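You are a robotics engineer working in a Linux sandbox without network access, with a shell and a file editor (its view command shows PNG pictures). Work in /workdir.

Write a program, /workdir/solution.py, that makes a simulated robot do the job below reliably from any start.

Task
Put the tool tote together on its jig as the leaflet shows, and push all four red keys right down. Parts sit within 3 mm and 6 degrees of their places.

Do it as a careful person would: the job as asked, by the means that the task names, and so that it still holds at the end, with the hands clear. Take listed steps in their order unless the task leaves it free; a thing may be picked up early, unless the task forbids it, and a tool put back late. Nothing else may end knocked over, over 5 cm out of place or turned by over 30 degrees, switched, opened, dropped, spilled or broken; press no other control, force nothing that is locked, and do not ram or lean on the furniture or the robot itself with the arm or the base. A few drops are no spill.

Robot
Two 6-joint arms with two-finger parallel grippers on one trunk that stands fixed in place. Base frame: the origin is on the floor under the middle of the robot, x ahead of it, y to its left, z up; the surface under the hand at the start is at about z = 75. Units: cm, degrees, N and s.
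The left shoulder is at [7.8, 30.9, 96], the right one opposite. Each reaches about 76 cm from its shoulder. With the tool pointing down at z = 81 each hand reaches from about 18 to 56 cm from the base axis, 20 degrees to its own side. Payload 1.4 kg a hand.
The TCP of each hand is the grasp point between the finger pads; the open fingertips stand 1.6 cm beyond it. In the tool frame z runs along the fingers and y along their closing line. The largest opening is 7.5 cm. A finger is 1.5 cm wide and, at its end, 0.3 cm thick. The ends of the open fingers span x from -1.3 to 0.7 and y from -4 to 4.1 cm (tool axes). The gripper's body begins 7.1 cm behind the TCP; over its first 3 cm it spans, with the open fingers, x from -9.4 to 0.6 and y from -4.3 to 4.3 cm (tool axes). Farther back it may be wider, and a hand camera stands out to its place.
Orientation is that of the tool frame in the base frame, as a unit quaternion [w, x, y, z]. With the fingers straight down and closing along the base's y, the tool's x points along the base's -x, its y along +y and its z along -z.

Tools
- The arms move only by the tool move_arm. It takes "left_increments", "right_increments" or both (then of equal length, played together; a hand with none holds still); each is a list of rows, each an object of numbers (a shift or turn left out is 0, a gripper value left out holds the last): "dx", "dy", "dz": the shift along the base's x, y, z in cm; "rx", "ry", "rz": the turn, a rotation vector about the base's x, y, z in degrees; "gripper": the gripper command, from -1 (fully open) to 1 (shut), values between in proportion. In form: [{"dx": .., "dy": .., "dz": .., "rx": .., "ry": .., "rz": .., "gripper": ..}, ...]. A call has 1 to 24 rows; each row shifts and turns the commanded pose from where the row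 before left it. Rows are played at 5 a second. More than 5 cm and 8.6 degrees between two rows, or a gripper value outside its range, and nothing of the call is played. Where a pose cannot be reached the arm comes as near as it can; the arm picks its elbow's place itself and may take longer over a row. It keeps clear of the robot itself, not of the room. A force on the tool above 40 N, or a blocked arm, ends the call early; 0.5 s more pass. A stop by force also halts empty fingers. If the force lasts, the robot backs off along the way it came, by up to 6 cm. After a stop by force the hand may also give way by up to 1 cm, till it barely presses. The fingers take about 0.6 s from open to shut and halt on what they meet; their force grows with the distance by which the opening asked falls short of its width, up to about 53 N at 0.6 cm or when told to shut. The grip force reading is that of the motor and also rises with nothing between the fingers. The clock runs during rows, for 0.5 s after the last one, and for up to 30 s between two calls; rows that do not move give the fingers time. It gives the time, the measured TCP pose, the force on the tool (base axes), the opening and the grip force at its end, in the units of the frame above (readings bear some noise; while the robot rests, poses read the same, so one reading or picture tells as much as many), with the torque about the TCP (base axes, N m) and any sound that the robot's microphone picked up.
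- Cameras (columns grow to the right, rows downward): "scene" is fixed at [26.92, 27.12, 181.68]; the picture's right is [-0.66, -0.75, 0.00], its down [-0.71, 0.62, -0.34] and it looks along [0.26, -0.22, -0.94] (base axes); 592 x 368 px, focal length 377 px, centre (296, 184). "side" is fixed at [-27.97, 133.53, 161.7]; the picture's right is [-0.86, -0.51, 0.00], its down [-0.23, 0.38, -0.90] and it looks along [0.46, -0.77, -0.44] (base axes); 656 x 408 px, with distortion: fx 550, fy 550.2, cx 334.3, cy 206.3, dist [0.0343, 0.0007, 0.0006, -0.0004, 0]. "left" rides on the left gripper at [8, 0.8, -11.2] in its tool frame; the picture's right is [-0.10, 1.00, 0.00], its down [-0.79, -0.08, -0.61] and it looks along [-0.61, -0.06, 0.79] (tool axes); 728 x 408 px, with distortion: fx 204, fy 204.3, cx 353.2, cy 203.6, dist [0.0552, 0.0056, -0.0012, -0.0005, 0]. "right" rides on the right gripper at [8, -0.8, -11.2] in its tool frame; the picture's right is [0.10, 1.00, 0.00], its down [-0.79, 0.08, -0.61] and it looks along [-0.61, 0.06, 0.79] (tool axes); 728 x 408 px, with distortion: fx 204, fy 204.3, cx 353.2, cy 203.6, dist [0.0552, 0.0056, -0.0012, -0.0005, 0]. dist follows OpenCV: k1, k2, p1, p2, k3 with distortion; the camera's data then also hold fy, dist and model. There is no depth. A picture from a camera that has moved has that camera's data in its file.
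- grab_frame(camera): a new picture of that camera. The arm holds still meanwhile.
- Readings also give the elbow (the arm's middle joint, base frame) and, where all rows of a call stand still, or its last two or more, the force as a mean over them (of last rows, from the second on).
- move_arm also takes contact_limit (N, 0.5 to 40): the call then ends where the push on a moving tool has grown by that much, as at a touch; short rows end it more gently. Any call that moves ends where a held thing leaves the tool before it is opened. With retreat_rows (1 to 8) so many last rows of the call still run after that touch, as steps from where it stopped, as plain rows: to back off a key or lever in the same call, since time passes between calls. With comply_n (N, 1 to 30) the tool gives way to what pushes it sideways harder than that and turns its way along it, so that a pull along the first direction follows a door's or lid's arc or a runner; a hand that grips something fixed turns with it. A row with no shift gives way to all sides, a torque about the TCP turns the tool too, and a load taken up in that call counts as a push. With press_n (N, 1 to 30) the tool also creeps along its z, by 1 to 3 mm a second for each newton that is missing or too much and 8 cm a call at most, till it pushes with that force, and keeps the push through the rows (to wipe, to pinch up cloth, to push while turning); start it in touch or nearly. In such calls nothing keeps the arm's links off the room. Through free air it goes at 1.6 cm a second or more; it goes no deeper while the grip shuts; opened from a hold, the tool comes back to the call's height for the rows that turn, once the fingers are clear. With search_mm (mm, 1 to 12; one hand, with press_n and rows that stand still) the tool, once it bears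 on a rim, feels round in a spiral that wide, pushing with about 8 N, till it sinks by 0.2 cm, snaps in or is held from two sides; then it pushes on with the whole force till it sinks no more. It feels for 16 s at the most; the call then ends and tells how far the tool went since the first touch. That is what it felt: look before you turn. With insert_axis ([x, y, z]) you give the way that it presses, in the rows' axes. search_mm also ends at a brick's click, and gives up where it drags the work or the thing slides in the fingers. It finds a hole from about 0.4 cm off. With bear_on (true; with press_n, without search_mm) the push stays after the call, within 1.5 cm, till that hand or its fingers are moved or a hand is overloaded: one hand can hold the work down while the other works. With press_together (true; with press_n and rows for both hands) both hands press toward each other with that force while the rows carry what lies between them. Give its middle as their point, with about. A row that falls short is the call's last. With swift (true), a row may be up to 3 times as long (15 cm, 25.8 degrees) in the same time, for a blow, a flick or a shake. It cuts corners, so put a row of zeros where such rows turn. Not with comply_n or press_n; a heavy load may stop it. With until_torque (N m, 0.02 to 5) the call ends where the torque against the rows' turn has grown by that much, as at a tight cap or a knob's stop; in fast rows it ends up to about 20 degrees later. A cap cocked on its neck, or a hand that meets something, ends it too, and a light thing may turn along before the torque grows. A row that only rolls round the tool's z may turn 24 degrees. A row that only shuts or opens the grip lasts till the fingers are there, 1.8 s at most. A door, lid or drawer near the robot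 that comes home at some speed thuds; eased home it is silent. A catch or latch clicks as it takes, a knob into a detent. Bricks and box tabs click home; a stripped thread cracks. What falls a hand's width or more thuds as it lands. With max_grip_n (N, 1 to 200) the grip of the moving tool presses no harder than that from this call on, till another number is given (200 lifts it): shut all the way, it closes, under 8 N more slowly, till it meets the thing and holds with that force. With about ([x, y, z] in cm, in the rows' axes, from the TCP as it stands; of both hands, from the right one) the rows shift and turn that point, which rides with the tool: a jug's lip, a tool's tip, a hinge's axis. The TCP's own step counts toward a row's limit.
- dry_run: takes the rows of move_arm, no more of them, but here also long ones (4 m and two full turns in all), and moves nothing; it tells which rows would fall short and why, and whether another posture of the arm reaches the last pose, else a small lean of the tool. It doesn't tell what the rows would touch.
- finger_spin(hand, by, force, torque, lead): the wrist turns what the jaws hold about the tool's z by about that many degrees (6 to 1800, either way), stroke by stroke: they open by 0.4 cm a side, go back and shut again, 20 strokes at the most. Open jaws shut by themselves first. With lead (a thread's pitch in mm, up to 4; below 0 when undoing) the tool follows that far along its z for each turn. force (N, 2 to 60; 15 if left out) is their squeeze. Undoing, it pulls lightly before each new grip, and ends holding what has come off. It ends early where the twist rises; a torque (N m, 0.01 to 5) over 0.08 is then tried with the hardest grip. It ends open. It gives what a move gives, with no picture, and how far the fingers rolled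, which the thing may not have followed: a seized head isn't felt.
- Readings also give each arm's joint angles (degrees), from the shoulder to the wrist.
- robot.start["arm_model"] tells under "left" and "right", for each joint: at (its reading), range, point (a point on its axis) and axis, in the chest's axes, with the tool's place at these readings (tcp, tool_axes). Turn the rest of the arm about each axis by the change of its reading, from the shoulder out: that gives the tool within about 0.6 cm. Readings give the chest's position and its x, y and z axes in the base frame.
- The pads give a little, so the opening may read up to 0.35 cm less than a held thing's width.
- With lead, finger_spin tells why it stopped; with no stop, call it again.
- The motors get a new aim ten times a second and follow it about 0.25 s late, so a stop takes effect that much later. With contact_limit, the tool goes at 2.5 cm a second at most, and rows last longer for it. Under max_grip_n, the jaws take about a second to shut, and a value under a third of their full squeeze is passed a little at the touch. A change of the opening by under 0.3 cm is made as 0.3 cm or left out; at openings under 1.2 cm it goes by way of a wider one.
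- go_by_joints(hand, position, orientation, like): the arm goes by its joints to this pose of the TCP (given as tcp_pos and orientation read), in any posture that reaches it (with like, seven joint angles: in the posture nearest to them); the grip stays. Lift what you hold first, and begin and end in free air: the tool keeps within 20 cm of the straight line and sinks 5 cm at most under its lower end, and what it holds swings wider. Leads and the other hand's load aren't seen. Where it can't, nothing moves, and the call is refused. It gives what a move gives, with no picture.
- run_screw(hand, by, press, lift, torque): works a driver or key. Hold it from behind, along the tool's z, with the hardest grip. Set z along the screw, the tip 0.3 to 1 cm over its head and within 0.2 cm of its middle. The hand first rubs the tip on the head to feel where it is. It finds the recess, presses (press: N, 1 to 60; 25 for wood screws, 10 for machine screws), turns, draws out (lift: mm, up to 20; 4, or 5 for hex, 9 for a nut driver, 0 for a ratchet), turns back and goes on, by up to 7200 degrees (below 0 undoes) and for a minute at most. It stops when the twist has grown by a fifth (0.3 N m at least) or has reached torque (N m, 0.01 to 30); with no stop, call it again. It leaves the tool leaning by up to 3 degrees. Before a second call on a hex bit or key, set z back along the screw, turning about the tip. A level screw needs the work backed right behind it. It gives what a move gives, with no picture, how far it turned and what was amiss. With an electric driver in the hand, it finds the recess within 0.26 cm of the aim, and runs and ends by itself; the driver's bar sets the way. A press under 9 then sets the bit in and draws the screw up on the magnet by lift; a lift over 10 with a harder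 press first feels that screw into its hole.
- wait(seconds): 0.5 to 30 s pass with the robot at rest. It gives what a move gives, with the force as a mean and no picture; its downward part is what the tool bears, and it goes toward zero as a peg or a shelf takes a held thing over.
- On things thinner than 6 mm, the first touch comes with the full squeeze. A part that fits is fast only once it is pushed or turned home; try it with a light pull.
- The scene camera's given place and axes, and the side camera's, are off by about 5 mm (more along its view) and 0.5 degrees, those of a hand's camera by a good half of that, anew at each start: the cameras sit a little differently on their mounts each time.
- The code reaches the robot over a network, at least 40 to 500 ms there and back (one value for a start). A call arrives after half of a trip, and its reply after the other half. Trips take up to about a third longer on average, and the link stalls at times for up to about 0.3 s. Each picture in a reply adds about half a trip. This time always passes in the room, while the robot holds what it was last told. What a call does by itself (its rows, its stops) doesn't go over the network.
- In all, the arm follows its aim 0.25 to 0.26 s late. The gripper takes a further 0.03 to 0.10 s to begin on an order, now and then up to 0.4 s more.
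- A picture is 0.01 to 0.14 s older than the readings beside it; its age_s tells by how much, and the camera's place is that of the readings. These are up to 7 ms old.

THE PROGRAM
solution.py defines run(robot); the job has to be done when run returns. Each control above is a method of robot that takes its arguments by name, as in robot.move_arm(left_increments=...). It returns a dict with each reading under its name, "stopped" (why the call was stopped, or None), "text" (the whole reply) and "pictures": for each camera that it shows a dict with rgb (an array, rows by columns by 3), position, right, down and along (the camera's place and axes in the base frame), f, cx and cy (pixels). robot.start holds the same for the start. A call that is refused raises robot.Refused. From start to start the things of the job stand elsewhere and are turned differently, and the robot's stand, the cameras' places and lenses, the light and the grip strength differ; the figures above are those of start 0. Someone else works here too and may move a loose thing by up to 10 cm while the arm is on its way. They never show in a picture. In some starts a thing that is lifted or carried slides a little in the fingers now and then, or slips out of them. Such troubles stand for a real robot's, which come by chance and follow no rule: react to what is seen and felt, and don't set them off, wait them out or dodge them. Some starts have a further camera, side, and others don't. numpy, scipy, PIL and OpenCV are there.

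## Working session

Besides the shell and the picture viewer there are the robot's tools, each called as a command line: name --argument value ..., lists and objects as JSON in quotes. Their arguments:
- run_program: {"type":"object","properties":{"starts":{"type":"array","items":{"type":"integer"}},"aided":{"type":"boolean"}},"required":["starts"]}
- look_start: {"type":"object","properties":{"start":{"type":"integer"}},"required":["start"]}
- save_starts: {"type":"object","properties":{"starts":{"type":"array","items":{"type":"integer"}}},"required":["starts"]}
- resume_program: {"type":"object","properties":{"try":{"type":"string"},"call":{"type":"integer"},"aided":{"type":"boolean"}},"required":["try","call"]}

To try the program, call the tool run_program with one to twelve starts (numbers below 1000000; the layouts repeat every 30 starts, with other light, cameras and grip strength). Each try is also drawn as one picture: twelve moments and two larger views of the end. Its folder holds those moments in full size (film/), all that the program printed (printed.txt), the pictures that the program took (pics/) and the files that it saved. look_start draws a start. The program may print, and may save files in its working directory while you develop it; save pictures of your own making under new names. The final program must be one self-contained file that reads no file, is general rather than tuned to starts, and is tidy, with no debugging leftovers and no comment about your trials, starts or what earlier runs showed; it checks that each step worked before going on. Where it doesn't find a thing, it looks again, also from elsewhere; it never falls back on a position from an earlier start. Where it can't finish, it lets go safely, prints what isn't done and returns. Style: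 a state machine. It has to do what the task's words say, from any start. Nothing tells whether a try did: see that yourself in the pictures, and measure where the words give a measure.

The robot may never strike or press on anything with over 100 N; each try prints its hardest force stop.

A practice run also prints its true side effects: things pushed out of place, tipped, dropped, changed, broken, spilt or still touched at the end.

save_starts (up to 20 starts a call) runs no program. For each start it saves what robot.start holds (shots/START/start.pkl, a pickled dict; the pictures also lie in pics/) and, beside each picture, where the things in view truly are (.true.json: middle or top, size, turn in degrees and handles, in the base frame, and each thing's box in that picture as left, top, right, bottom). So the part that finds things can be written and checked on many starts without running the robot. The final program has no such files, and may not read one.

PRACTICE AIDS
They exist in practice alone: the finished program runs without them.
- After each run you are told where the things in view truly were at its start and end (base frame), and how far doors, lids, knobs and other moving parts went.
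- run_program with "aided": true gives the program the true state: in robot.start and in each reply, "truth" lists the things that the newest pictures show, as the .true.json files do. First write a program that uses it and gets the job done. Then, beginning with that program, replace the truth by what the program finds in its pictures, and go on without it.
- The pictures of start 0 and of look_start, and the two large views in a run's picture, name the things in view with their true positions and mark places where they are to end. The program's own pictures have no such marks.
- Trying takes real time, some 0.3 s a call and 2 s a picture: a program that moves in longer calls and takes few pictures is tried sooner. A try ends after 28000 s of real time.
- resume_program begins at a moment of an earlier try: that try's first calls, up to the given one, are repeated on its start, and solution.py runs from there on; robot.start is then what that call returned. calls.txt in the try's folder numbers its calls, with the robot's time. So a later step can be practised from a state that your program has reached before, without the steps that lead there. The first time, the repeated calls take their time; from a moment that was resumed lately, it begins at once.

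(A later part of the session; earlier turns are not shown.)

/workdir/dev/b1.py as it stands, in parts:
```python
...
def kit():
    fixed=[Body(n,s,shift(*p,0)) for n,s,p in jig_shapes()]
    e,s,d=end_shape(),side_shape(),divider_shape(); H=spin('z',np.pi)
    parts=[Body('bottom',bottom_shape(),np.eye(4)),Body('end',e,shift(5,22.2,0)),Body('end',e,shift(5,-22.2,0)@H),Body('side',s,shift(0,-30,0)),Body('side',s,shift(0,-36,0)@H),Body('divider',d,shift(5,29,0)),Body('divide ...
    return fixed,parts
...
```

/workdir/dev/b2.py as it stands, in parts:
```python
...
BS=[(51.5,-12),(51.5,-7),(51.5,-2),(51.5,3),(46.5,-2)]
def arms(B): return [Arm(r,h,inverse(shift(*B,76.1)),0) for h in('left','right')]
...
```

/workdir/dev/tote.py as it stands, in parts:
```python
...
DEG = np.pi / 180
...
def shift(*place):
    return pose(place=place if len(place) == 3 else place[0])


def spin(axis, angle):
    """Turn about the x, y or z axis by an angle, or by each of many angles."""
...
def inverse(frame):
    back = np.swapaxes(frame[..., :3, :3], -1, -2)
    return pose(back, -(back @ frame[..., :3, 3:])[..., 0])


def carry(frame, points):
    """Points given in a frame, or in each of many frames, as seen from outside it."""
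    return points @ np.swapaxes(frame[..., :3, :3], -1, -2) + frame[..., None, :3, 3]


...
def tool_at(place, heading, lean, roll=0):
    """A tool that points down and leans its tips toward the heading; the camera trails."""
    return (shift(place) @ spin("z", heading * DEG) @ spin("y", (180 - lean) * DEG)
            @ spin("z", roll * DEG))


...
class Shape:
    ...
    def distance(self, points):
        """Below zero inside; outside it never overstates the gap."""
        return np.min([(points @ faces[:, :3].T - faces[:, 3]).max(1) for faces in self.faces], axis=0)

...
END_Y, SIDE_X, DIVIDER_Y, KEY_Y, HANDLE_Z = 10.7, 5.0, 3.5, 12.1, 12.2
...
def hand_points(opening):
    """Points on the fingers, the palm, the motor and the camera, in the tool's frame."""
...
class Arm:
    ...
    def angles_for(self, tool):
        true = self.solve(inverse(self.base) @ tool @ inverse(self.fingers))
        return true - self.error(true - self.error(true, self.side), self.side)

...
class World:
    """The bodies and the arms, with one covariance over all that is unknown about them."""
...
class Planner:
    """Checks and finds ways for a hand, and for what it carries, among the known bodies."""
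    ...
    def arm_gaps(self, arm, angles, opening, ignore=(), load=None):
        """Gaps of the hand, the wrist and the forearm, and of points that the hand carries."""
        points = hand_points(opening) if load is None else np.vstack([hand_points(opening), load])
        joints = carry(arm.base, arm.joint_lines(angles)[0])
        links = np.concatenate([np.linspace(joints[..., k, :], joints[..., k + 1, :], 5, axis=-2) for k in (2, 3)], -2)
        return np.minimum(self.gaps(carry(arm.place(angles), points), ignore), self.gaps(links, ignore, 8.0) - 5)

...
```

```bash
cd /workdir && cat src/50_world.py src/60_plan.py
```

```text
# ---------------------------------------------------------------- what is known about the scene

def climb(score, start, doubt, rounds=5, count=240):
    """The best-scoring pose near the start, by drawing ever narrower samples."""
    random, middle = np.random.default_rng(0), np.zeros(6)
    for _ in range(rounds):
        trials = random.multivariate_normal(middle, doubt, count)
        best = trials[np.argsort(-score(start @ twist(trials)))[:count // 12]]
        middle, doubt = best.mean(0), 0.8 * np.cov(best.T) + 0.1 * doubt
    return start @ twist(middle)


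def tone_agreement(view, points, tones, cameras):
    """Correlation of the points' own tones with the picture, for each pose of the camera."""
    seen = sample(view.tone, view.project(points, cameras)) * TONE_WEIGHTS
    seen, tones = seen - seen.mean(-2, keepdims=True), (tones - tones.mean(0)) * TONE_WEIGHTS
    return (seen * tones).sum((-1, -2)) / (np.linalg.norm(seen, axis=(-1, -2)) * np.linalg.norm(tones) + 1e-9)


class Body:
    """A thing with a pose: fixed, lying loose, or riding in the hand that holds it."""

    def __init__(self, name, shape, place, known=True):
        self.name, self.shape, self.local, self.known = name, shape, place, known
        self.holder = self.block = None

    @property
    def pose(self):
        return self.holder.pose @ self.local if self.holder else self.local

    @property
    def solid(self):
        return self.shape, self.pose


class World:
    """The bodies and the arms, with one covariance over all that is unknown about them."""

    def __init__(self, fixed, parts):
        self.fixed, self.parts, self.arms = fixed, parts, []
        self.finger, self.palm = finger_shape(), palm_shape()
        self.table = Shape([box(-23, 19, -50, 50, -3, -BOARD_THICKNESS)], "pine", 50)
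        for k, part in enumerate(parts):
            part.block = np.arange(6 * k, 6 * k + 6)
        self.cov = np.diag(np.r_[np.tile(spread(0.01, 0.05), len(parts)), Arm.DOUBT, Arm.DOUBT] ** 2)

    @property
    def bodies(self):
        return self.fixed + [part for part in self.parts if part.known]

    def find_jig(self, view):
        """The pose of the robot's base frame from a fixed camera, and how well the jig matches there."""
        solids = [body.solid for body in self.bodies] + [(self.table, np.eye(4))]
        above = np.array(list(itertools.product(np.arange(-22.3, 19, 1.5), np.arange(-49.3, 50, 1.5), [30])))
        reach, which, _ = cast(solids, above, np.tile(-Z, (len(above), 1)))
        points, tones = above - np.outer(reach, Z), np.array([TONES[shape.material] for shape, _ in solids])[which]

        def score(jigs):
            return np.concatenate([tone_agreement(view, points, tones, inverse(batch) @ view.pose)
                                   for batch in np.array_split(jigs, len(jigs) // 200 + 1)])

        guesses = np.array([shift(x, y, TABLE_HEIGHT + BOARD_THICKNESS) @ spin("z", angle * DEG) for x, y, angle
                            in itertools.product(range(34, 70, 3), range(-27, 28, 3), range(-24, 25, 8))])
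        jig = climb(score, guesses[score(guesses).argmax()], np.diag(spread((2, 2, 0), (0, 0, 4)) ** 2))
        return inverse(jig), score(jig[None])[0]

    def link(self, body):
        out = body.holder.link(len(self.cov)) if body.holder else np.zeros((6, len(self.cov)))
        if body.block is not None:
            out[:, body.block] = adjoint(body.pose)
        return out

    def loosen(self, parts, sigmas, frame=None):
        """Allows for an unseen motion of the parts, all as one, in the axes of a frame."""
        frame = shift(parts[0].pose[:3, 3]) if frame is None else frame
        effect = np.zeros((len(self.cov), 6))
        for part in parts:
            effect[part.block] = adjoint(inverse(part.pose) @ frame) * sigmas
        self.cov = self.cov + effect @ effect.T

    def assume(self, part, place, sigmas, frame=None, holder=None):
        """Forgets what was known of a part and starts from a new guess."""
        part.holder, part.known = holder, True
        part.local = inverse(holder.pose) @ place if holder else place
        self.cov = self.cov.copy()
        self.cov[part.block], self.cov[:, part.block] = 0, 0
        self.loosen([part], sigmas, frame)

    def doubt(self, part):
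        """Standard deviations of a part's pose, in its own axes."""
        link = adjoint(inverse(part.pose)) @ self.link(part)
        return np.sqrt(np.diag(link @ self.cov @ link.T))

    def age(self, arm):
        """An arm's passing errors change as it moves."""
        keep = np.exp(-arm.travelled / (15 * DEG)) * 0.9 if arm.travelled else 1
        block, arm.travelled = arm.block[-6:], 0.0
        scale = np.ones(len(self.cov))
        scale[block] = keep
        self.cov = self.cov * scale * scale[:, None]
        self.cov[block, block] += (1 - keep ** 2) * (0.15 * DEG) ** 2
        arm.errors = arm.errors * np.array([1, 1, 1, keep])[:, None]
        arm.refresh()

    def save(self):
        return self.cov, [dict(vars(thing)) for thing in self.parts + self.arms]

    def restore(self, saved):
        self.cov = saved[0]
        for thing, state in zip(self.parts + self.arms, saved[1]):
            vars(thing).update(state)

    def correct(self, step):
        for arm in self.arms:
            arm.correct(step)
        for part in self.parts:
            part.local = part.local @ twist(step[part.block])

    def hand_solids(self, arm):
        half = shift(0, arm.opening / 2, 0)
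        return [(self.finger, arm.pose @ half), (self.finger, arm.pose @ np.diag([1, -1, 1, 1]) @ half),
                (self.palm, arm.pose)]

    def solids(self, arm):
        return [body.solid for body in self.bodies] + self.hand_solids(arm)

    def absorb(self, arm, view, fingers=False):
        """Moves the estimate until the model's edges lie on the picture's.

        Returns the share of all plain edges that agree, and that share for each body.
        """
        bodies, size = self.bodies, len(self.cov)
        camera = arm.link(size, camera=True)
        links = np.array([self.link(body) for body in bodies] + [arm.link(size)] * 2) - camera
        doubts = links @ self.cov @ links.transpose(0, 2, 1)
        moved, view.pose = np.zeros(size), arm.camera
        blind = view.blind_spot(self.hand_solids(arm)[2 * fingers:])
        for scale in (8, 4, 2, 1.2, 0.7):
            solids = self.solids(arm)
            which, index, points, pixels, normals = view.edges(solids, range(len(bodies) + 2 * fingers))
            local = np.array([solids[i][0].points[k] for i, k in zip(which, index)])
            gradient = view.gradient(points, normals)
            slopes = np.c_[gradient, np.cross(points, gradient)]
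            doubt = np.sqrt(np.einsum("ni,nij,nj->n", slopes, doubts[which], slopes))
            if scale > 1.2 and (doubt > scale / 2).sum() < 10:
                continue
            width = np.clip(1.5 * doubt, min(scale, 1), scale)
            offsets, strengths, plain = view.find_edges(solids, pixels, normals, int(3 * scale + 1), blind)
            trust = np.minimum(strengths / 0.35, 1) * np.sqrt(strengths / (strengths[:, :1] + 1e-6))
            for _ in range(4):
                frames = np.array([frame for _, frame in self.solids(arm)])[which]
                now = view.project(carry(frames, local[:, None])[:, 0])
                gaps = offsets - ((now - pixels) * normals).sum(1)[:, None]
                weights = trust / (1 + (gaps / width[:, None]) ** 2) ** 2
                pick = np.arange(len(gaps)), weights.argmax(1)
                gap, weight = gaps[pick], weights[pick] / (1.5 * width) ** 2
                information, pull = np.zeros((size, size)), np.zeros(size)
                for i in np.unique(which):
                    own = which == i
                    weighted = slopes[own].T * weight[own]
                    information += links[i].T @ (weighted @ slopes[own]) @ links[i]
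                    pull += links[i].T @ (weighted @ gap[own])
                system = np.eye(size) + self.cov @ information
                step = np.linalg.solve(system, self.cov @ pull - moved)
                self.correct(step)
                moved, view.pose = moved + step, arm.camera
        self.cov = np.linalg.solve(system, self.cov)
        self.cov = (self.cov + self.cov.T) / 2
        agrees = (np.abs(gap) < 1) & (strengths[pick] > 0.1)
        shares = {body: (agrees[own].mean() if own.sum() > 8 else None)
                  for body, own in ((body, plain & (which == i)) for i, body in enumerate(bodies))}
        return agrees[plain].mean(), shares

    def align(self, arm, view):
        """Brings a camera that is far off near enough for its edges to be matched."""
        view.pose = arm.camera
        solids = self.solids(arm) + [(self.table, np.eye(4))]
        rays = view.rays(view.grid(9).reshape(-1, 2))
        reach, which, _ = cast(solids, view.pose[:3, 3], rays)
        tones = np.array([TONES[shape.material] for shape, _ in solids])[which]
        use = (which >= 0) & (tones[:, 2] > TONES["black"][2])
        points = view.pose[:3, 3] + rays[use] * reach[use, None]
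        link = adjoint(inverse(view.pose)) @ arm.link(len(self.cov), camera=True)
        doubt = link @ self.cov @ link.T
        found = climb(lambda cameras: tone_agreement(view, points, tones[use], cameras), view.pose,
                      doubt + np.diag(spread(0.3, 1) ** 2), rounds=7)
        step = apart(inverse(view.pose) @ found, np.eye(4))
        self.correct(self.cov @ link.T @ np.linalg.solve(doubt, step))

    def look(self, arm, fingers=False):
        """Takes a picture with the arm's camera and learns from it."""
        self.age(arm)
        view = View(arm.robot.grab_frame(camera=arm.name)["pictures"][arm.name])
        before = self.save()
        if fingers:
            self.align(arm, view)
        view.fit, view.shares = self.absorb(arm, view, fingers)
        if view.fit < 0.3 and not fingers:
            self.restore(before)
            self.cov = self.cov + np.diag(np.isin(np.arange(len(self.cov)), arm.block[-6:]) * DEG ** 2)
            self.align(arm, view)
            view.fit, view.shares = self.absorb(arm, view)
        if view.fit < 0.3:
            self.restore(before)
            view.pose = arm.camera
        self.balance(arm, view)
        return view

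    def balance(self, arm, view):
        """Takes the camera's colour cast from the blue of the board."""
        pixels = view.grid(16).reshape(-1, 2)
        on_board = cast(self.solids(arm), view.pose[:3, 3], view.rays(pixels))[1] == 0
        if on_board.sum() > 60:
            arm.tint = np.median(sample(view.tone, pixels[on_board]), axis=0)[:2] - TONES["blue"][:2]
        view.tint = arm.tint

    def presence(self, arm, view, part):
        """The share of the part's pixels that have its colour, or None if too little of it shows."""
        outline = view.project(carry(part.pose, part.shape.outline))
        low, high = np.clip([outline.min(0), outline.max(0)], 3, view.size - 4)
        pixels = np.stack(np.meshgrid(*np.linspace(low, high, 45).T), -1).reshape(-1, 2)
        which = cast(self.solids(arm), view.pose[:3, 3], view.rays(pixels))[1].reshape(45, 45)
        inner = cv2.erode((which == self.bodies.index(part)).astype(np.uint8), np.ones((3, 3))).ravel() > 0
        if inner.mean() * np.prod(high - low) < 40:
            return None
        return sample(view.looks_like(part.shape.material).astype(np.float32), pixels[inner]).mean()

    def gaps(self, points, ignore=(), enough=3.0, more=()):
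        """The gap from each point to the bodies that no hand holds, and to further solids."""
        flat = points.reshape(-1, 3)
        gaps = np.full(len(flat), float(enough))
        for shape, frame in [body.solid for body in self.bodies if not body.holder and body not in ignore] + [*more]:
            hull = carry(frame, np.array(list(itertools.product(*zip(shape.low, shape.high)))))
            near = np.flatnonzero(flat[:, 2] < hull[:, 2].max() + enough)
            near = near[((flat[near] > hull.min(0) - enough) & (flat[near] < hull.max(0) + enough)).all(1)]
            if len(near):
                gaps[near] = np.minimum(gaps[near], shape.distance(carry(inverse(frame), flat[near])))
        return gaps.reshape(points.shape[:-1])


class Finder:
    """Looks in one picture for a part whose place is not known, by its colour and its silhouette."""

    def __init__(self, world, arm, view, part):
        self.world, self.view, self.shape = world, view, part.shape
        self.eye, solids = view.pose[:3, 3], world.solids(arm)
        grid = view.grid(4)
        self.depth = cast(solids, self.eye, view.rays(grid.reshape(-1, 2)))[0].reshape(grid.shape[:2])
        self.depth = cv2.erode(np.minimum(self.depth, 999).astype(np.float32), np.ones((2, 2)))
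        alike = view.looks_like(part.shape.material).astype(np.uint8)
        self.off_colour = np.minimum(cv2.distanceTransform(1 - alike, cv2.DIST_L2, 3) / 3, 1)
        explained = view.blind_spot([solid for solid in solids if solid[0].material == part.shape.material]) > 0
        explained |= view.blind_spot(world.hand_solids(arm)) > 1
        self.patches = cv2.morphologyEx(alike * ~explained, cv2.MORPH_OPEN, np.ones((3, 3)))
        self.probes = part.shape.outline[::len(part.shape.outline) // 70 + 1]

    def on_level(self, rays, height):
        return self.eye + rays * ((height - self.eye[2]) / np.minimum(rays[:, 2:], -1e-3))

    def patch_rays(self):
        """Rays through each unexplained patch of the right colour over the work area, largest first."""
        count, labels = cv2.connectedComponents(self.patches)
        found = []
        for label in np.flatnonzero(np.bincount(labels.ravel())[1:] > 30) + 1:
            rays = self.view.rays(np.argwhere(labels == label)[:, ::-1].astype(float))
            spots = self.on_level(rays, 1.0)
            rim = 0 if self.shape.material == "pine" else 16
            rays = rays[(np.abs(spots[:, 0] + 2.5) < 17 + rim) & (np.abs(spots[:, 1]) < 45.5 + rim)]
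            if len(rays) > 30:
                found.append(rays)
        return sorted(found, key=len, reverse=True)[:4]

    def score(self, rays, frames):
        """The share of the rays that each pose covers, less what it puts where the part cannot be."""
        back = inverse(frames)
        origins = np.repeat(carry(back, self.eye[None]), len(rays), axis=1)
        directions = rays @ frames[:, :3, :3]
        covered = np.isfinite(self.shape.cast(origins.reshape(-1, 3), directions.reshape(-1, 3))[0])
        points = carry(frames, self.probes)
        pixels = self.view.project(points)
        shows = sample(self.depth, pixels / 4) > np.linalg.norm(points - self.eye, axis=-1) - 0.4
        wrong = np.where(shows & self.view.contains(pixels), sample(self.off_colour, pixels), 0.15)
        sunk = np.minimum(-self.world.gaps(points, enough=0), 0.5)
        return covered.reshape(len(frames), -1).mean(1) - 2 * wrong.mean(1) - 4 * sunk.mean(1)

    def best(self, rests, tilt):
        """The likeliest pose among the ways that the part can rest, or None."""
        middle = (self.shape.low + self.shape.high) / 2
        size = np.linalg.norm(self.shape.high - middle)
        headings = spin("z", np.linspace(0, 2 * np.pi, int(9 * size), endpoint=False))
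        for patch in self.patch_rays():
            rays, results = patch[::len(patch) // 160 + 1], []
            for rest in rests:
                height = carry(rest, middle[None])[0, 2]
                spots = self.on_level(patch, height)
                spots = spots[np.unique(np.floor(spots[:, :2] / (0.4 + size / 25)), axis=0, return_index=True)[1]]
                centred = pose(rest[:3, :3]) @ shift(-middle)
                frames = (shift(spots[::len(spots) // 70 + 1])[:, None] @ headings).reshape(-1, 4, 4)
                scores = np.concatenate([self.score(rays[::3], batch @ centred)
                                         for batch in np.array_split(frames, len(frames) // 1500 + 1)])
                for start in frames[np.argsort(-scores)[:2]]:
                    doubt = np.diag(spread((0.3, 0.3, 0.02 * tilt[0]), (*tilt, 20 / size)) ** 2)
                    frame = climb(lambda trials: self.score(rays, trials @ centred), start, doubt, 4, 120) @ centred
                    results.append((self.score(rays, frame[None])[0], frame))
            score, frame = max(results, key=lambda result: result[0])
            if score > 0.1:
                self.result = score
                return frame
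        return None


# ---------------------------------------------------------------- keeping clear of things

class Planner:
    """Checks and finds ways for a hand, and for what it carries, among the known bodies."""

    def __init__(self, world):
        self.world = world
        self.surroundings = [(Shape([box(-60, 60, -90, 90, -20, -BOARD_THICKNESS)], "pine", 50), np.eye(4)),
                             (Shape([box(17.5, 60, -90, 90, 0, 27)], "white", 50), np.eye(4))]

    def gaps(self, points, ignore=(), enough=3.0):
        return self.world.gaps(points, ignore, enough, self.surroundings).min(-1)

    def arm_gaps(self, arm, angles, opening, ignore=(), load=None):
        """Gaps of the hand, the wrist and the forearm, and of points that the hand carries."""
        points = hand_points(opening) if load is None else np.vstack([hand_points(opening), load])
        joints = carry(arm.base, arm.joint_lines(angles)[0])
        links = np.concatenate([np.linspace(joints[..., k, :], joints[..., k + 1, :], 5, axis=-2) for k in (2, 3)], -2)
        return np.minimum(self.gaps(carry(arm.place(angles), points), ignore), self.gaps(links, ignore, 8.0) - 5)

    def way(self, arm, goal, level, opening, load):
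        """Up to a level, across by the joints, and down again: three rows of joint angles."""
        points = hand_points(opening) if load is None else np.vstack([hand_points(opening), load])
        legs = []
        for end in (arm.pose, goal):
            rise = max(level - carry(end, points)[:, 2].min(), 0)
            frames = between(end, shift(0, 0, rise) @ end, np.linspace(0, 1, int(rise / 0.8) + 1))
            legs.append(np.clip(arm.angles_for(frames), arm.lowest - 3 * DEG, arm.highest + 3 * DEG))
        count = int(np.abs(legs[1][-1] - legs[0][-1]).max() / (2 * DEG)) + 2
        return legs[0], np.linspace(legs[0][-1], legs[1][-1], count), legs[1][::-1]

    def travel(self, arm, goal, opening=None):
        """Takes the hand to a pose by the lowest way that is clear."""
        if arm.room(arm.angles_for(goal)) < -2:
            raise Setback(f"the {arm.name} arm cannot reach that far")
        load = carry(arm.held.local, arm.held.shape.outline) if arm.held else None
        widest = max(arm.opening, opening or 0)
        for level in (-9, 3, 6, 9, 12, 15, 18, 21, 25):
            legs = self.way(arm, goal, level, widest, load)
            up, across, down = (self.arm_gaps(arm, leg, width, load=load)
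                                for leg, width in zip(legs, (arm.opening, widest, opening or arm.opening)))
            if up.min() > min(up[0] - 0.2, 0.8) and down.min() > min(down[-1] - 0.2, 0.8) and across.min() > 2:
                break
        else:
            raise Setback(f"no clear way for the {arm.name} arm")
        for leg, gaps, width in zip(legs, (up, across, down), (None, opening, None)):
            if len(leg) > 1:
                arm.sweep(leg, 2.6 if gaps.min() > 1.5 else 1.3, width)
```

```bash
cd /workdir && cat solution.py dev/dbg.py dev/b1.py dev/b2.py dev/b3.py dev/b5.py dev/ov.py dev/a3.py dev/build.py; ls runs; ls start0/pics
```

```text
import os; os.environ['OMP_NUM_THREADS']='1'; os.environ['OPENBLAS_NUM_THREADS']='1'
import sys; sys.path.insert(0,'/workdir/dev')
from dbg import *
from b1 import kit
def run(robot):
    robot=install(robot); f,p=kit(); k=key_shape()
    p+=[Body('handle',handle_shape(),np.eye(4),False)]+[Body('key',k,np.eye(4),False) for _ in range(4)]
    w=World(f,p); n=6*len(p)
    L,R=w.arms=[Arm(robot,h,np.eye(4),n+i*len(Arm.DOUBT)) for i,h in enumerate(('left','right'))]
    for a in w.arms: a.sweep(np.linspace(a.angles,a.parked(),5))
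    base,sc=w.find_jig(View(robot.grab_frame(camera='scene')['pictures']['scene'])); log(sc,inverse(base)[:3,3])
    for a in w.arms: a.base=base; a.refresh()
    for b in p[:7]: w.loosen([b],spread((.15,.06,.01),(.3,.1,.4)))
    pl=Planner(w)
    for i,(pos,hd,ln) in enumerate([((-9,15,19),-15,12),((-9,35,19),0,10),((-4,26,19),-50,14)]):
        pl.travel(L,tool_at(pos,hd,ln)); w.look(L,i<2)
    for i,(pos,hd,ln) in enumerate([((-9,-26,19),0,10),((-9,-12,18),20,15)]):
        pl.travel(R,tool_at(pos,hd,ln)); w.look(R,i<2)
    print(open('log.txt').read())
"""dev harness: logging, overlays, checkpoints"""
import sys,os,pickle,time,copy
sys.path.insert(0,'/workdir/dev')
import tote
from tote import *
np.set_printoptions(precision=2,suppress=True,linewidth=220)
class Proxy:
    def __init__(s,robot): s.r=robot; s.start=robot.start; s.Refused=robot.Refused; s.n=0; s.truth=robot.start.get('truth'); s.pic=None; s.t=0; s.last=None
    def __getattr__(s,k):
        if k.startswith('__'): raise AttributeError(k)
        def f(**kw):
            s.n+=1; r=getattr(s.r,k)(**kw)
            if r.get('truth'): s.truth=r['truth']
            if k=='grab_frame': s.pic=r['pictures'][kw['camera']]
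            else: s.t=r.get('t',s.t); s.last=r
            if k!='grab_frame' and (r['stopped'] or 'out of reach' in r['text'] or 'ound' in r['text'] or 'heard' in r['text']): log('!!',r['stopped'],[l for l in r['text'].split('\n') if not l.startswith(('left_','right_','chest','t:','truth'))][:4])
            return r
        return f
    def __reduce__(s): return (Dummy,())
class Dummy: pass
P=None
def log(*a):
    with open('log.txt','a') as f: print(f'[{P.n if P else 0}]',*a,file=f)
def overlay(world,arm,v,sc=1,rgb=None):
    rgb=np.clip(v.smooth-12,0,255) if rgb is None else rgb
    im=cv2.resize((255*(rgb[:,:,::-1]/255.)**.7).astype(np.uint8),None,fx=sc,fy=sc,interpolation=cv2.INTER_CUBIC)
    so=world.solids(arm); wh,k,X_,u,n=v.edges(so,range(len(so)-1))
    for x,i in zip(((u+.5)*sc-.5).round().astype(int),wh):
        c=(0,255,0) if i>=len(world.fixed) else (255,255,0)
        im[x[1]:x[1]+1+(sc>1),x[0]:x[0]+1+(sc>1)]=c
    return np.ascontiguousarray(im[::-1,::-1])
_look=World.look; NL=[0]
def look(s,arm,*a,**k):
    os.makedirs('L',exist_ok=True); t=time.process_time(); pre=s.save(); pre=(pre[0].astype(np.float64),[{k_:(v_ if not isinstance(v_,(Body,Arm,Shape,Proxy)) else ('ref',(s.parts+s.arms).index(v_)) if v_ in s.parts+s.arms else 'keep') for k_,v_ in d.items()} for d in pre[1]])
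    v=_look(s,arm,*a,**k); dt=time.process_time()-t
    post=s.save(); post=(post[0],[{k_:(v_ if not isinstance(v_,(Body,Arm,Shape,Proxy)) else ('ref',(s.parts+s.arms).index(v_)) if v_ in s.parts+s.arms else 'keep') for k_,v_ in d.items()} for d in post[1]])
    pic=dict(P.pic); rgb=pic.pop('rgb'); pic['png']=cv2.imencode('.png',rgb,[cv2.IMWRITE_PNG_COMPRESSION,1])[1]
    pickle.dump(dict(pre=pre,post=post,pic=pic,arm=arm.name,args=(a,k),truth=P.truth,cam=v.pose),open(f'L/{P.n:04d}.pkl','wb'))
    if not os.path.exists('L/world.pkl'): pickle.dump(s,open('L/world.pkl','wb'))
    log('look',arm.name,'fit %.2f'%v.fit,'%.1fs'%dt,' '.join('%s:%.2f'%(b.name,q) for b,q in v.shares.items() if q is not None and b.block is not None))
    return v
def install(robot):
    global P
    P=Proxy(robot); World.look=look; return P
def load(run,n,which='post',w=None):
    w=w or pickle.load(open(f'{run}/L/world.pkl','rb')); d=pickle.load(open(f'{run}/L/{int(n):04d}.pkl','rb')); th=w.parts+w.arms
    w.cov=d[which][0]
    for t,st in zip(th,d[which][1]):
        for k,v in st.items():
            if isinstance(v,str) and v=='keep': continue
            setattr(t,k,th[v[1]] if isinstance(v,tuple) and len(v)==2 and isinstance(v[0],str) and v[0]=='ref' else v)
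    pic=d['pic']; pic['rgb']=cv2.imdecode(pic['png'],1); v=View(pic); v.rgb=pic['rgb']; arm=[a for a in w.arms if a.name==d['arm']][0]; v.pose=arm.camera
    class Rb:
        def grab_frame(s,camera): return dict(pictures={camera:pic})
    arm.robot=Rb()
    return w,arm,v,d
import sys,pickle,time; sys.path.insert(0,'dev')
from tote import *
from a3 import things
np.set_printoptions(precision=2,suppress=True,linewidth=220)
def kit():
    fixed=[Body(n,s,shift(*p,0)) for n,s,p in jig_shapes()]
    e,s,d=end_shape(),side_shape(),divider_shape(); H=spin('z',np.pi)
    parts=[Body('bottom',bottom_shape(),np.eye(4)),Body('end',e,shift(5,22.2,0)),Body('end',e,shift(5,-22.2,0)@H),Body('side',s,shift(0,-30,0)),Body('side',s,shift(0,-36,0)@H),Body('divider',d,shift(5,29,0)),Body('divider',d,shift(5,34.5,0))]
    return fixed,parts
if __name__=='__main__':
  w=World(*kit())
  class R: pass
  for i in range(30):
    st=pickle.load(open(f'shots/{i}/start.pkl','rb')); T=things(i); e=[t for t in T if t['name']=='tote end']; B=np.array([e[0]['centre'][0]-5,np.mean([t['centre'][1] for t in e]),76.1])
    t=time.time(); base,sc=w.find_jig(View(st['pictures']['scene'])); d=apart(inverse(base),shift(B))/spread(1,1)
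    print(i,d[[0,1,5]],round(sc,2),round(time.time()-t,1),end=' | ' if i%3<2 else '\n')
  r=R(); r.start=st; a=Arm(r,'left',base,0); print(a.links,a.wrist,a.lowest/DEG,a.highest/DEG,a.angles/DEG,st['left_joint angles'],np.abs(a.flange(a.angles)-a.reading).max())
  q=np.array([.3,.4,1.2,.5,-.6,1.1]); print(a.solve(a.flange(q)),a.error_terms(q,a.side)[1])
import sys,pickle,time; sys.path.insert(0,'dev')
from tote import *
np.set_printoptions(precision=1,suppress=True,linewidth=220)
class R: pass
r=R(); r.start=pickle.load(open('shots/0/start.pkl','rb'))
BS=[(51.5,-12),(51.5,-7),(51.5,-2),(51.5,3),(46.5,-2)]
def arms(B): return [Arm(r,h,inverse(shift(*B,76.1)),0) for h in('left','right')]
if __name__=='__main__':
  for k,pos,hd,ln in [(0,(-11,14,21),0,0),(0,(-11,14,21),0,10),(0,(-12,14,19),-10,8),(0,(-12,34,19),0,8),(0,(-6,24,19),-50,10),(1,(-11,-24,19),0,10),(1,(-11,-12,18),20,15)]:
    print(k,pos,hd,ln,[arms(B)[k].room(arms(B)[k].angles_for(tool_at(pos,hd,ln))).round() for B in BS],arms(BS[1])[k].angles_for(tool_at(pos,hd,ln))/DEG)
import sys; sys.path.insert(0,'dev')
from dbg import *
from b1 import kit
from a3 import things
KS,HS=key_shape(),handle_shape()
def start_world(i,hand='left'):
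    st=pickle.load(open(f'shots/{i}/start.pkl','rb')); f,p=kit()
    p+=[Body('handle',HS,np.eye(4),False)]+[Body('key',KS,np.eye(4),False) for _ in range(4)]
    w=World(f,p); n=6*len(p)
    class Rb:
        start=st
        def grab_frame(s,camera): return dict(pictures=st['pictures'])
    base,sc=w.find_jig(View(st['pictures']['scene']))
    w.arms=[Arm(Rb(),h,base,n+k*len(Arm.DOUBT)) for k,h in enumerate(('left','right'))]
    for b in p[:7]: w.loosen([b],spread((.15,.06,.01),(.3,.1,.4)))
    return w
def truth(T):
    e=[t for t in T if t['name']=='tote end']; B=np.array([e[0]['centre'][0]-5,np.mean([t['centre'][1] for t in e]),76.1])
    return B,[(t['name'].split()[1],np.array(t['centre'])-B,t['yaw'],t['tilt']) for t in T if t['name'] in('tenon key','tote handle')]
if __name__=='__main__':
  out={}
  for i in range(30):
    w=start_world(i); L=w.arms[0]; v=w.look(L,True); B,tr=truth(things(i)); ks=iter(w.parts[8:])
    for n,p,yaw,tilt in tr:
        if n=='handle': w.assume(w.parts[7],shift(p)@spin('z',yaw*DEG),spread(.1,1))
        elif tilt>80 and p[2]<.9: w.assume(next(ks),shift(p)@spin('z',(yaw+90)*DEG)@spin('x',-90*DEG),spread(.1,1))
    so=w.solids(L); g=v.grid(1); reach,wh,_=cast(so,v.pose[:3,3],v.rays(g.reshape(-1,2))); names=np.array([s.material for s,_ in so]+['none'])[wh].reshape(g.shape[:2])
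    out[i]={m:v.tone[cv2.erode((names==m).astype(np.uint8),np.ones((3,3)))>0][::3] for m in TONES}
    print(i,'%.2f'%v.fit,(L.mount[:3,3]-(8,.8,-11.2)),*[m[:3]+str(np.median(out[i][m],0)) for m in('blue','pine','cherry','red','walnut') if len(out[i][m])])
  pickle.dump(out,open('dev/tones.pkl','wb'))
import sys; sys.path.insert(0,'dev')
from b3 import *
KR=[shift(0,0,.7)@spin('x',-90*DEG),shift(0,0,1.1)@spin('y',90*DEG),shift(0,0,2.8)]
HR=[shift(0,0,.8),shift(0,0,1.1)@spin('x',90*DEG)]
def report(w,tr):
    out=[]
    for p in w.parts[7:]:
        if not p.known: out.append('-'); continue
        c=min([t for t in tr if t[0]==p.name],key=lambda t:np.linalg.norm(t[1]-p.pose[:3,3])); ax=p.pose[:3,0] if p.name=='handle' else -p.pose[:3,2]
        dy=(np.degrees(np.arctan2(ax[1],ax[0]))-c[2]+180)%360-180
        if p.name=='handle': dy=(dy+90)%180-90
        out.append('%.1f/%d'%(np.linalg.norm(c[1]-p.pose[:3,3]),dy)+('(t%d:%d)'%(c[3],np.degrees(np.arccos(abs(p.pose[2,2])))) if p.name=='handle' and c[3] else '')+('U' if p.name=='key' and abs(ax[2])>.7 else 'E' if p.name=='key' and abs(p.pose[2,0])>.7 else ''))
    return out
if __name__=='__main__':
  for i in (map(int,sys.argv[1:]) if len(sys.argv)>1 else range(30)):
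    w=start_world(i); L=w.arms[0]; v=w.look(L,True); B,tr=truth(things(i)); t=time.time(); sc=[]
    for p in w.parts[7:]:
        F=Finder(w,L,v,p); T=F.best(*((HR,(8,1)) if p.name=='handle' else (KR,(1,1))))
        if T is not None: w.assume(p,T,spread((.3,.3,.1),(2,2,5))); sc.append(F.result)
    t=time.time()-t; r0=report(w,tr); w.absorb(L,v)
    print(i,'%.1fs'%t,*r0,'|',*report(w,tr),np.array(sc),[round(float(w.presence(L,v,p) or -1),1) for p in w.parts[7:] if p.known])
"""ov.py run n[,x,y,scale] ...  -> v/a.png   (n: call number; suffix r = raw, p = before the fit)"""
import sys; sys.path.insert(0,'/workdir/dev')
from dbg import *
import glob
run=glob.glob('/workdir/runs/'+sys.argv[1]+'*')[0]; ims=[]; W,H=728,408
for a in sys.argv[2:]:
    q=a.split(','); n=int(q[0].rstrip('rp')); have=sorted(int(f[-8:-4]) for f in glob.glob(run+'/L/0*.pkl')+glob.glob(run+'/L/1*.pkl')); n=max([h for h in have if h<=n] or have[:1])
    w,arm,v,d=load(run,n,'pre' if 'p' in q[0] else 'post')
    x,y,sc=[float(t) for t in q[1:]] if len(q)>1 else (363.5,203.5,1)
    M=np.array([[-sc,0,W/2-.5+sc*(727-x)],[0,-sc,H/2-.5+sc*(407-y)]],float)
    im=cv2.warpAffine(np.ascontiguousarray((255*(v.rgb[:,:,::-1]/255.)**.7).astype(np.uint8)),M,(W,H),flags=cv2.INTER_CUBIC)
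    if 'r' not in q[0]:
        so=w.solids(arm); wh,k,X_,u,nn=v.edges(so,range(len(so)-1))
        for p,i in zip((u@M[:,:2].T+M[:,2]).round().astype(int),wh):
            c=(0,255,0) if i>=len(w.fixed) else (255,255,0)
            if sc>1.5: cv2.circle(im,tuple(map(int,p)),1,c,-1)
            elif 0<=p[0]<W and 0<=p[1]<H: im[p[1],p[0]]=c
    cv2.putText(im,f'{n} {arm.name}',(5,15),0,0.5,(0,255,255),1); ims.append(im)
if len(ims)>1 and len(ims)%2: ims.append(ims[0]*0)
cv2.imwrite('/workdir/v/a.png',np.vstack([np.hstack(ims[i:i+2]) for i in range(0,len(ims),2)]))
import pickle, json, numpy as np, cv2, glob
def things(i):
    th={}
    for f in glob.glob(f'shots/{i}/pics/*.true.json'):
        for t in json.load(open(f))['things']:
            th[(t['name'],tuple(t['centre']))]=t
    return [th[k] for k in sorted(th)]
if __name__=='__main__':
  for i in range(30):
    T=things(i)
    e=[t for t in T if t['name']=='tote end']
    bx=e[0]['centre'][0]-5; by=np.mean([t['centre'][1] for t in e])
    h=[t for t in T if t['name']=='tote handle']
    f=lambda t:'(%.1f,%.1f,%.1f y%d t%d)'%(t['centre'][0]-bx,t['centre'][1]-by,t['centre'][2],t['yaw'],t['tilt'])
    print(i,len(T),'B',bx,round(by,1),'H',[f(t) for t in h],'K',' '.join(f(t) for t in T if t['name']=='tenon key'), set(t['name'] for t in T)-{'tenon key','tote end','tote handle','tote side','tote divider','tote bottom','tool tote jig board'})
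  for pg in range(4):
    ims=[cv2.imread(f'shots/{i}/pics/000_scene.png') for i in range(pg*9,min(30,pg*9+9))]
    for j,im in enumerate(ims): cv2.putText(im,str(pg*9+j),(5,25),0,0.9,(0,255,255),2)
    while len(ims)<9: ims.append(ims[0]*0)
    cv2.imwrite(f'v/m{pg}.png',np.vstack([np.hstack(ims[r*3:r*3+3]) for r in range(3)]))
import glob
open('/workdir/dev/tote.py','w').write(''.join(open(f).read() for f in sorted(glob.glob('/workdir/src/*.py'))).rstrip()+'\n')
003_start0
004_start0
005_start0
006_start0
007_start0
008_start0
008_start24
008_start8
009_start0
010_start0
011_start0
000_left.json
000_left.png
000_right.json
000_right.png
000_scene.json
000_scene.png
000_side.json
000_side.png
```

View /workdir/start0/pics/000_scene.png

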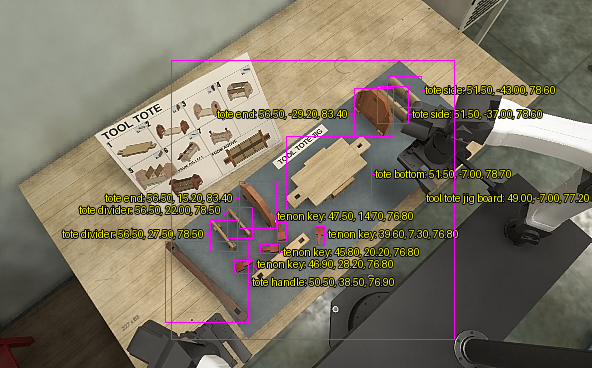

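View /workdir/start0/pics/000_side.png

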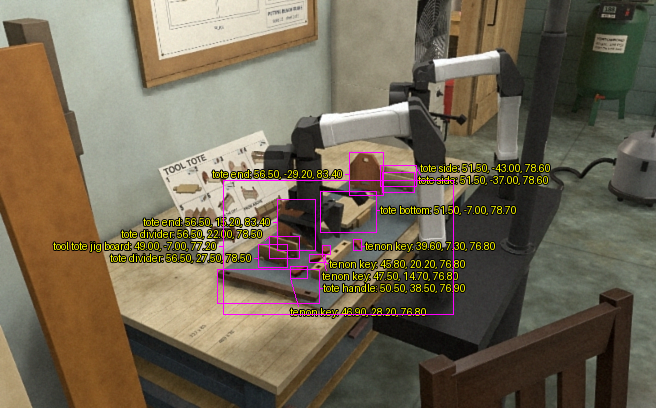

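```bash
cd /workdir && cat > dev/c1.py <<'E'
import sys; sys.path.insert(0,'dev')
from b2 import *
from b1 import kit
f,p=kit(); w=World(f,p); pl=Planner(w); H=spin('z',np.pi)
p[1].local=shift(0,END_Y,0); p[2].local=shift(0,-END_Y,0)@H
A=[arms(B) for B in BS]; print(A[0][0].lowest/DEG,A[0][0].highest/DEG,A[0][1].lowest/DEG,A[0][1].highest/DEG)
for zz in (3.8,13.0):
 for k,s in ((0,1),(1,-1)):
  for roll in (0,180):
    for lean in (0,10,20,30,40,50,60,70,80,90):
        T=[tool_at((0,s*(KEY_Y+.3),zz+1.3+dz),-90*s,lean,roll)@shift(-.15,0,-1) for dz in (0,3.5)]
        room=[min(a[k].room(a[k].angles_for(t)) for t in T) for a in A]
        gap=min(pl.arm_gaps(A[1][k],A[1][k].angles_for(t),3.5) for t in T)
        if gap>-.3: print(zz,'LR'[k],roll,lean,np.array(room),'gap %.2f'%gap,A[1][k].angles_for(T[0])/DEG)
E
OMP_NUM_THREADS=1 python dev/c1.py
```

```text
[-168.99  -84.     15.    -70.26  -83.97 -113.97] [144.01 114.   157.24  97.74  84.03 114.03] [-143.99  -84.     15.    -70.24  -84.05 -113.99] [169.01 114.   157.23  97.76  83.95 114.01]
3.8 L 0 40 [31.09 35.91 33.28 28.99 42.63] gap -0.11 [-20.23  50.91  57.32  55.58  37.09  64.3 ]
3.8 L 0 50 [39.06 36.97 35.32 31.25 35.64] gap 0.19 [-17.15  49.51  64.15  46.97  47.05  64.36]
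3.8 L 0 60 [29.59 26.98 25.05 24.09 25.3 ] gap 0.08 [-14.33  49.51  69.85  37.43  57.04  62.94]
3.8 L 0 70 [20.55 17.18 14.81 14.03 15.01] gap -0.29 [-11.92  50.67  75.18  24.57  66.84  58.32]
3.8 L 180 0 [-15.     0.17   5.65  11.5    3.57] gap 0.35 [ -23.8    59.26   38.15   82.59    0.   -113.8 ]
3.8 L 180 10 [-2.25  3.11  8.9  15.01  7.13] gap 0.26 [ -20.57   54.96   48.78   72.71    9.36 -110.86]
3.8 L 180 20 [-0.33  5.47 11.69 18.22 10.23] gap 0.18 [ -17.46   52.93   56.38   64.46   19.04 -108.5 ]
3.8 L 180 30 [ 0.81  7.23 14.1  21.28 12.91] gap 0.14 [ -14.61   52.67   61.91   57.14   28.94 -106.75]
3.8 L 180 40 [ 0.97  8.28 16.14 24.32 15.19] gap 0.12 [ -12.15   53.87   65.83   50.28   38.93 -105.7 ]
3.8 L 180 50 [-0.29  8.34 17.77 27.54 17.01] gap 0.12 [ -10.19   56.26   68.49   43.34   48.93 -105.63]
3.8 L 180 60 [-3.98  6.71 18.78 24.23 18.14] gap -0.04 [  -8.83   59.54   70.31   35.26   58.84 -107.26]
3.8 R 0 40 [18.08 24.63 30.04 34.04 37.99] gap -0.11 [  3.44  47.75  62.53  66.84 -39.91 -85.51]
3.8 R 0 50 [14.29 23.99 32.95 35.61 34.56] gap 0.19 [  0.    49.84  62.58  67.57 -50.   -89.99]
3.8 R 0 60 [ 5.95 17.94 24.21 25.37 24.25] gap -0.17 [ -3.03  53.56  60.72  70.96 -59.86 -96.04]
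3.8 R 0 70 [-7.22  8.11 14.06 15.19 14.06] gap -0.29 [  -5.55   59.61   55.52   79.76  -69.27 -105.87]
3.8 R 180 0 [18.82 16.46 10.38  4.6   8.77] gap 0.35 [ 7.56 48.48 58.29 73.23 -0.   97.56]
3.8 R 180 10 [20.23 20.13 13.84  7.78 12.61] gap 0.26 [ 3.83 48.39 60.98 69.95 -9.98 93.89]
3.8 R 180 20 [20.56 23.63 16.97 10.49 16.11] gap 0.18 [  0.36  49.68  62.39  67.8  -20.    90.38]
3.8 R 180 30 [19.72 25.23 19.9  12.77 19.39] gap 0.14 [ -2.72  52.25  62.54  66.78 -29.96  86.86]
3.8 R 180 40 [17.43 25.36 22.74 14.61 22.58] gap 0.12 [ -5.3   56.02  61.37  67.05 -39.79  83.09]
3.8 R 180 50 [13.12 23.93 25.65 15.92 25.86] gap 0.12 [ -7.31  60.93  58.69  69.   -49.45  78.72]
3.8 R 180 60 [ 5.58 20.04 24.14 16.38 24.16] gap -0.04 [ -8.68  67.12  53.99  73.55 -58.88  73.02]
13.0 L 0 0 [-15.   -16.03 -17.1  -18.08  -7.91] gap 0.75 [-32.66  69.53   0.   110.47   0.    57.34]
13.0 L 0 10 [-15.   -15.   -15.   -11.67   2.52] gap 0.48 [-29.78  68.18   0.   106.81   8.67  59.84]
13.0 L 0 20 [-15.   -15.    -8.12  -1.21  10.56] gap 0.15 [-26.68  67.44   0.   103.28  17.79  61.86]
13.0 L 0 30 [-15.    -1.15   5.45   4.89  17.47] gap 0.17 [-23.46  52.43  30.57  84.05  27.3   63.39]
13.0 L 0 40 [ 7.44 15.62 13.54  9.38 23.76] gap 0.19 [-20.23  46.74  43.58  73.5   37.09  64.3 ]
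13.0 L 0 50 [26.13 26.27 20.4  12.61 29.76] gap 0.19 [-17.15  43.38  53.39  63.87  47.05  64.36]
13.0 L 0 60 [29.59 26.98 25.05 14.35 25.3 ] gap 0.21 [-14.33  41.55  61.7   53.54  57.04  62.94]
13.0 L 0 70 [20.55 17.18 14.81 13.36 15.01] gap 0.25 [-11.92  40.77  69.73  39.92  66.84  58.32]
13.0 L 0 80 [12.82  8.15  4.73  3.39  4.9 ] gap 0.31 [-10.02  40.83  79.55  15.    75.88  44.49]
13.0 L 0 90 [  8.78   2.75  -3.48 -76.53  -3.17] gap 0.40 [ -8.72  48.15  89.54 -47.69  81.28  -0.  ]
13.0 L 180 0 [-16.93 -17.94 -12.43  -5.36   3.26] gap 0.35 [ -23.8    64.17    7.5   108.34    0.   -113.8 ]
13.0 L 180 10 [-15.    -5.23  -0.01   1.62   7.13] gap 0.26 [ -20.57   52.72   31.89   91.85    9.36 -110.86]
13.0 L 180 20 [-0.33  5.47  8.11  6.94 10.23] gap 0.18 [ -17.46   48.14   43.79   81.84   19.04 -108.5 ]
13.0 L 180 30 [ 0.81  7.23 14.1  11.12 12.91] gap 0.14 [ -14.61   45.94   52.36   73.42   28.94 -106.75]
13.0 L 180 40 [ 0.97  8.28 16.14 14.33 15.19] gap 0.12 [ -12.15   45.41   58.98   65.6    38.93 -105.7 ]
13.0 L 180 50 [-0.29  8.34 17.77 16.53 17.01] gap 0.12 [ -10.19   46.16   64.26   57.67   48.93 -105.63]
13.0 L 180 60 [-3.98  6.71 18.78 17.35 18.14] gap 0.16 [  -8.83   47.84   68.77   48.5    58.84 -107.26]
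13.0 L 180 70 [-12.48   1.33  14.11  14.49  14.13] gap 0.21 [  -8.12   50.01   73.49   35.29   68.48 -112.64]
13.0 L 180 80 [-31.46 -15.32   4.19   4.96   4.24] gap 0.30 [  -8.09   52.55   80.75    8.13   77.17 -129.29]
13.0 L 180 90 [-65.97 -65.97 -65.97 -70.98 -65.97] gap -0.06 [ -8.73  64.09  85.26 -59.35  81.27 180.  ]
13.0 R 0 0 [ -5.4  -12.63 -17.89 -16.88  -1.11] gap 0.10 [ 18.39  52.48  29.9   97.62  -0.   -71.61]
13.0 R 0 10 [ -2.8   -4.99 -15.65 -15.     5.56] gap 0.10 [ 14.77  47.91  37.    92.52  -9.67 -75.01]
13.0 R 0 20 [ -1.29  -0.23  -1.52 -15.    11.14] gap 0.12 [ 10.98  44.89  42.39  88.75 -19.62 -78.34]
13.0 R 0 30 [-0.92  3.03  5.34  5.4  15.9 ] gap 0.17 [  7.15  43.27  46.53  86.1  -29.74 -81.76]
13.0 R 0 40 [-1.97  4.97 10.45 14.28 19.91] gap 0.19 [  3.44  42.99  49.5   84.62 -39.91 -85.51]
13.0 R 0 50 [-5.05  5.33 14.37 21.82 23.17] gap 0.19 [  0.    44.12  51.22  84.66 -50.   -89.99]
13.0 R 0 60 [-11.56   3.22  17.04  25.37  24.25] gap 0.21 [ -3.03  46.84  51.24  87.15 -59.86 -96.04]
13.0 R 0 70 [-24.77  -3.99  14.06  15.19  14.06] gap 0.25 [  -5.55   51.91   48.22   94.76  -69.27 -105.87]
13.0 R 0 80 [-56.35 -25.55   4.12   5.24   4.14] gap 0.31 [  -7.49   62.55   37.23  116.7   -77.53 -127.14]
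13.0 R 0 90 [-84.91 -80.78 -75.85  -2.23 -65.99] gap 0.40 [  -8.8    86.53    9.52  173.95  -81.2  -180.  ]
13.0 R 180 0 [ -1.96  -3.08  -6.31 -18.6    5.36] gap 0.35 [ 7.56 45.12 43.07 91.8  -0.   97.56]
13.0 R 180 10 [ 0.23  1.55  1.4  -0.72 11.13] gap 0.26 [ 3.83 43.94 47.53 87.86 -9.98 93.89]
13.0 R 180 20 [ 1.4   4.96  7.22  8.09 16.01] gap 0.18 [  0.36  44.1   50.8   84.97 -20.    90.38]
13.0 R 180 30 [ 1.52  7.31 11.86 12.77 19.39] gap 0.14 [ -2.72  45.49  52.99  83.09 -29.96  86.86]
13.0 R 180 40 [ 0.37  8.55 15.56 14.61 22.58] gap 0.12 [ -5.3   48.03  54.1   82.31 -39.79  83.09]
13.0 R 180 50 [-2.57  8.37 18.35 15.92 25.86] gap 0.12 [ -7.31  51.68  53.97  82.97 -49.45  78.72]
13.0 R 180 60 [-8.38  5.98 20.02 16.38 24.16] gap 0.16 [ -8.68  56.58  52.17  85.91 -58.88  73.02]
13.0 R 180 70 [-19.6   -0.81  14.29  14.28  14.35] gap 0.21 [ -9.39  63.3   47.49  93.37 -67.99  64.18]
13.0 R 180 80 [-43.8  -19.39   4.55   4.5    4.67] gap 0.30 [ -9.43  74.67  35.21 113.03 -76.29  46.27]
13.0 R 180 90 [-75.03 -74.89 -70.98 -66.01 -47.5 ] gap -0.08 [ -8.79 101.15   0.   168.85 -81.21   0.  ]
```

```bash
cd /workdir && cat > dev/c2.py <<'E'
import sys; sys.path.insert(0,'dev')
from b2 import *
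from b1 import kit
f,p=kit(); w=World(f,p); pl=Planner(w); H=spin('z',np.pi); Q=spin('z',np.pi/2)
A=[arms(B) for B in BS]
def table(name,part,path,points,hands,leans=(-30,-15,0,15,30,40,50,60,70),syms=(np.eye(4),),least=-1):
    home=part.local; out=[]
    for k in hands:
      for S in syms:
        for pt in points:
          for hd in (0,180):
            for roll in (0,180):
              for lean in leans:
                if lean<0: continue
                G=tool_at(pt,hd,lean,roll)@shift(-.15,0,-1)
                pick=[shift(0,0,dz)@home@S@G for dz in (0,3)]; T=[g@G for g in path]
                room=np.array([a[k].room(a[k].angles_for(np.array(pick+T))).min() for a in A])
                if room.max()<0: continue
                a=A[2][k]; g1=pl.arm_gaps(a,a.angles_for(np.array(pick)),3.0,ignore=[part]).min(); g2=pl.arm_gaps(a,a.angles_for(np.array(T)),2.6,ignore=[part]).min()
                g3=part.shape.distance(carry(G,hand_points(3.0))).min()
                if min(g1,g2)>.3 and g3>.3 and (room>least).sum()>=3: print(name,'LR'[k],'S' if S[0,0]<0 else '-',pt,hd,roll,lean,room.round(),'gap %.1f %.1f %.1f'%(g1,g2,g3))
    part.local=path[-1]
table('endL',p[1],[shift(0,16.5,2.5),shift(0,END_Y,0)],[(-1,0,8.8)],[0],leans=(20,30,40,50))
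table('endR',p[2],[shift(0,-16.5,2.5)@H,shift(0,-END_Y,0)@H],[(1,0,8.8)],[1],leans=(20,30,40,50))
table('near',p[3],[shift(-5,0,z)@Q for z in(12.5,8,3.8)],[(0,0,3.5),(-3,0,3.5),(3,0,3.5)],[1])
table('far',p[4],[shift(5,0,z)@inverse(Q) for z in(12.5,8,3.8)],[(0,0,3.5),(-3,0,3.5),(3,0,3.5)],[1])
table('div-',p[5],[shift(0,-3.5,z) for z in(9.5,6,3.8)],[(0,0,3.6),(-2,0,3.6)],[0],syms=(np.eye(4),))
table('div+',p[6],[shift(0,3.5,z) for z in(9.5,6,3.8)],[(0,0,3.6),(-2,0,3.6)],[0],syms=(np.eye(4),))
E
OMP_NUM_THREADS=1 python dev/c2.py
```

```text
endL L - (-1, 0, 8.8) 0 0 20 [ 4. 24. 30. 32. 39.] gap 3.0 3.0 0.8
endL L - (-1, 0, 8.8) 0 0 30 [32. 46. 50. 51. 55.] gap 3.0 3.0 0.8
endL L - (-1, 0, 8.8) 0 0 40 [49. 61. 65. 60. 54.] gap 3.0 3.0 0.8
endL L - (-1, 0, 8.8) 0 0 50 [53. 56. 54. 48. 43.] gap 3.0 3.0 0.8
endR R - (1, 0, 8.8) 180 0 20 [32. 33. 32. 30. 40.] gap 3.0 3.0 0.8
endR R - (1, 0, 8.8) 180 0 30 [52. 52. 51. 49. 57.] gap 3.0 3.0 0.8
endR R - (1, 0, 8.8) 180 0 40 [56. 58. 61. 64. 49.] gap 3.0 3.0 0.8
endR R - (1, 0, 8.8) 180 0 50 [44. 46. 49. 55. 38.] gap 3.0 3.0 0.8
near R - (0, 0, 3.5) 0 0 15 [ 12.   9.   1. -15.  15.] gap 2.4 1.3 1.0
near R - (0, 0, 3.5) 0 0 30 [21. 22. 22. 18. 30.] gap 2.4 1.0 1.0
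near R - (0, 0, 3.5) 0 0 40 [26. 30. 33. 33. 39.] gap 2.0 1.2 1.0
near R - (0, 0, 3.5) 0 0 50 [31. 37. 39. 42. 29.] gap 1.7 1.1 1.0
near R - (-3, 0, 3.5) 0 0 15 [ 13.  11.   7. -15.  17.] gap 2.4 2.3 1.0
near R - (-3, 0, 3.5) 0 0 30 [20. 22. 22. 21. 30.] gap 2.4 1.6 1.0
near R - (3, 0, 3.5) 0 0 15 [ 11.   6. -15. -15.  11.] gap 2.4 1.2 1.0
div- L - (0, 0, 3.6) 0 0 40 [-15. -15.  24.  42.  41.] gap 2.0 1.4 1.1
div- L - (0, 0, 3.6) 0 0 50 [-15.  22.  43.  54.  42.] gap 1.0 0.9 1.1
div- L - (-2, 0, 3.6) 0 0 30 [-15. -15.   7.  31.  31.] gap 1.8 0.6 1.1
div- L - (-2, 0, 3.6) 0 0 40 [-15.   3.  32.  48.  46.] gap 1.7 0.3 1.1
div+ L - (0, 0, 3.6) 0 0 30 [-15.   6.  30.  41.  41.] gap 2.4 1.9 1.1
div+ L - (0, 0, 3.6) 0 0 40 [ 7. 33. 48. 59. 52.] gap 2.5 1.4 1.1
div+ L - (0, 0, 3.6) 0 0 50 [32. 49. 55. 57. 42.] gap 1.0 0.9 1.1
div+ L - (-2, 0, 3.6) 0 0 30 [-15.  19.  37.  44.  42.] gap 1.8 0.6 1.1
div+ L - (-2, 0, 3.6) 0 0 40 [18. 39. 54. 60. 47.] gap 1.7 0.3 1.1
```

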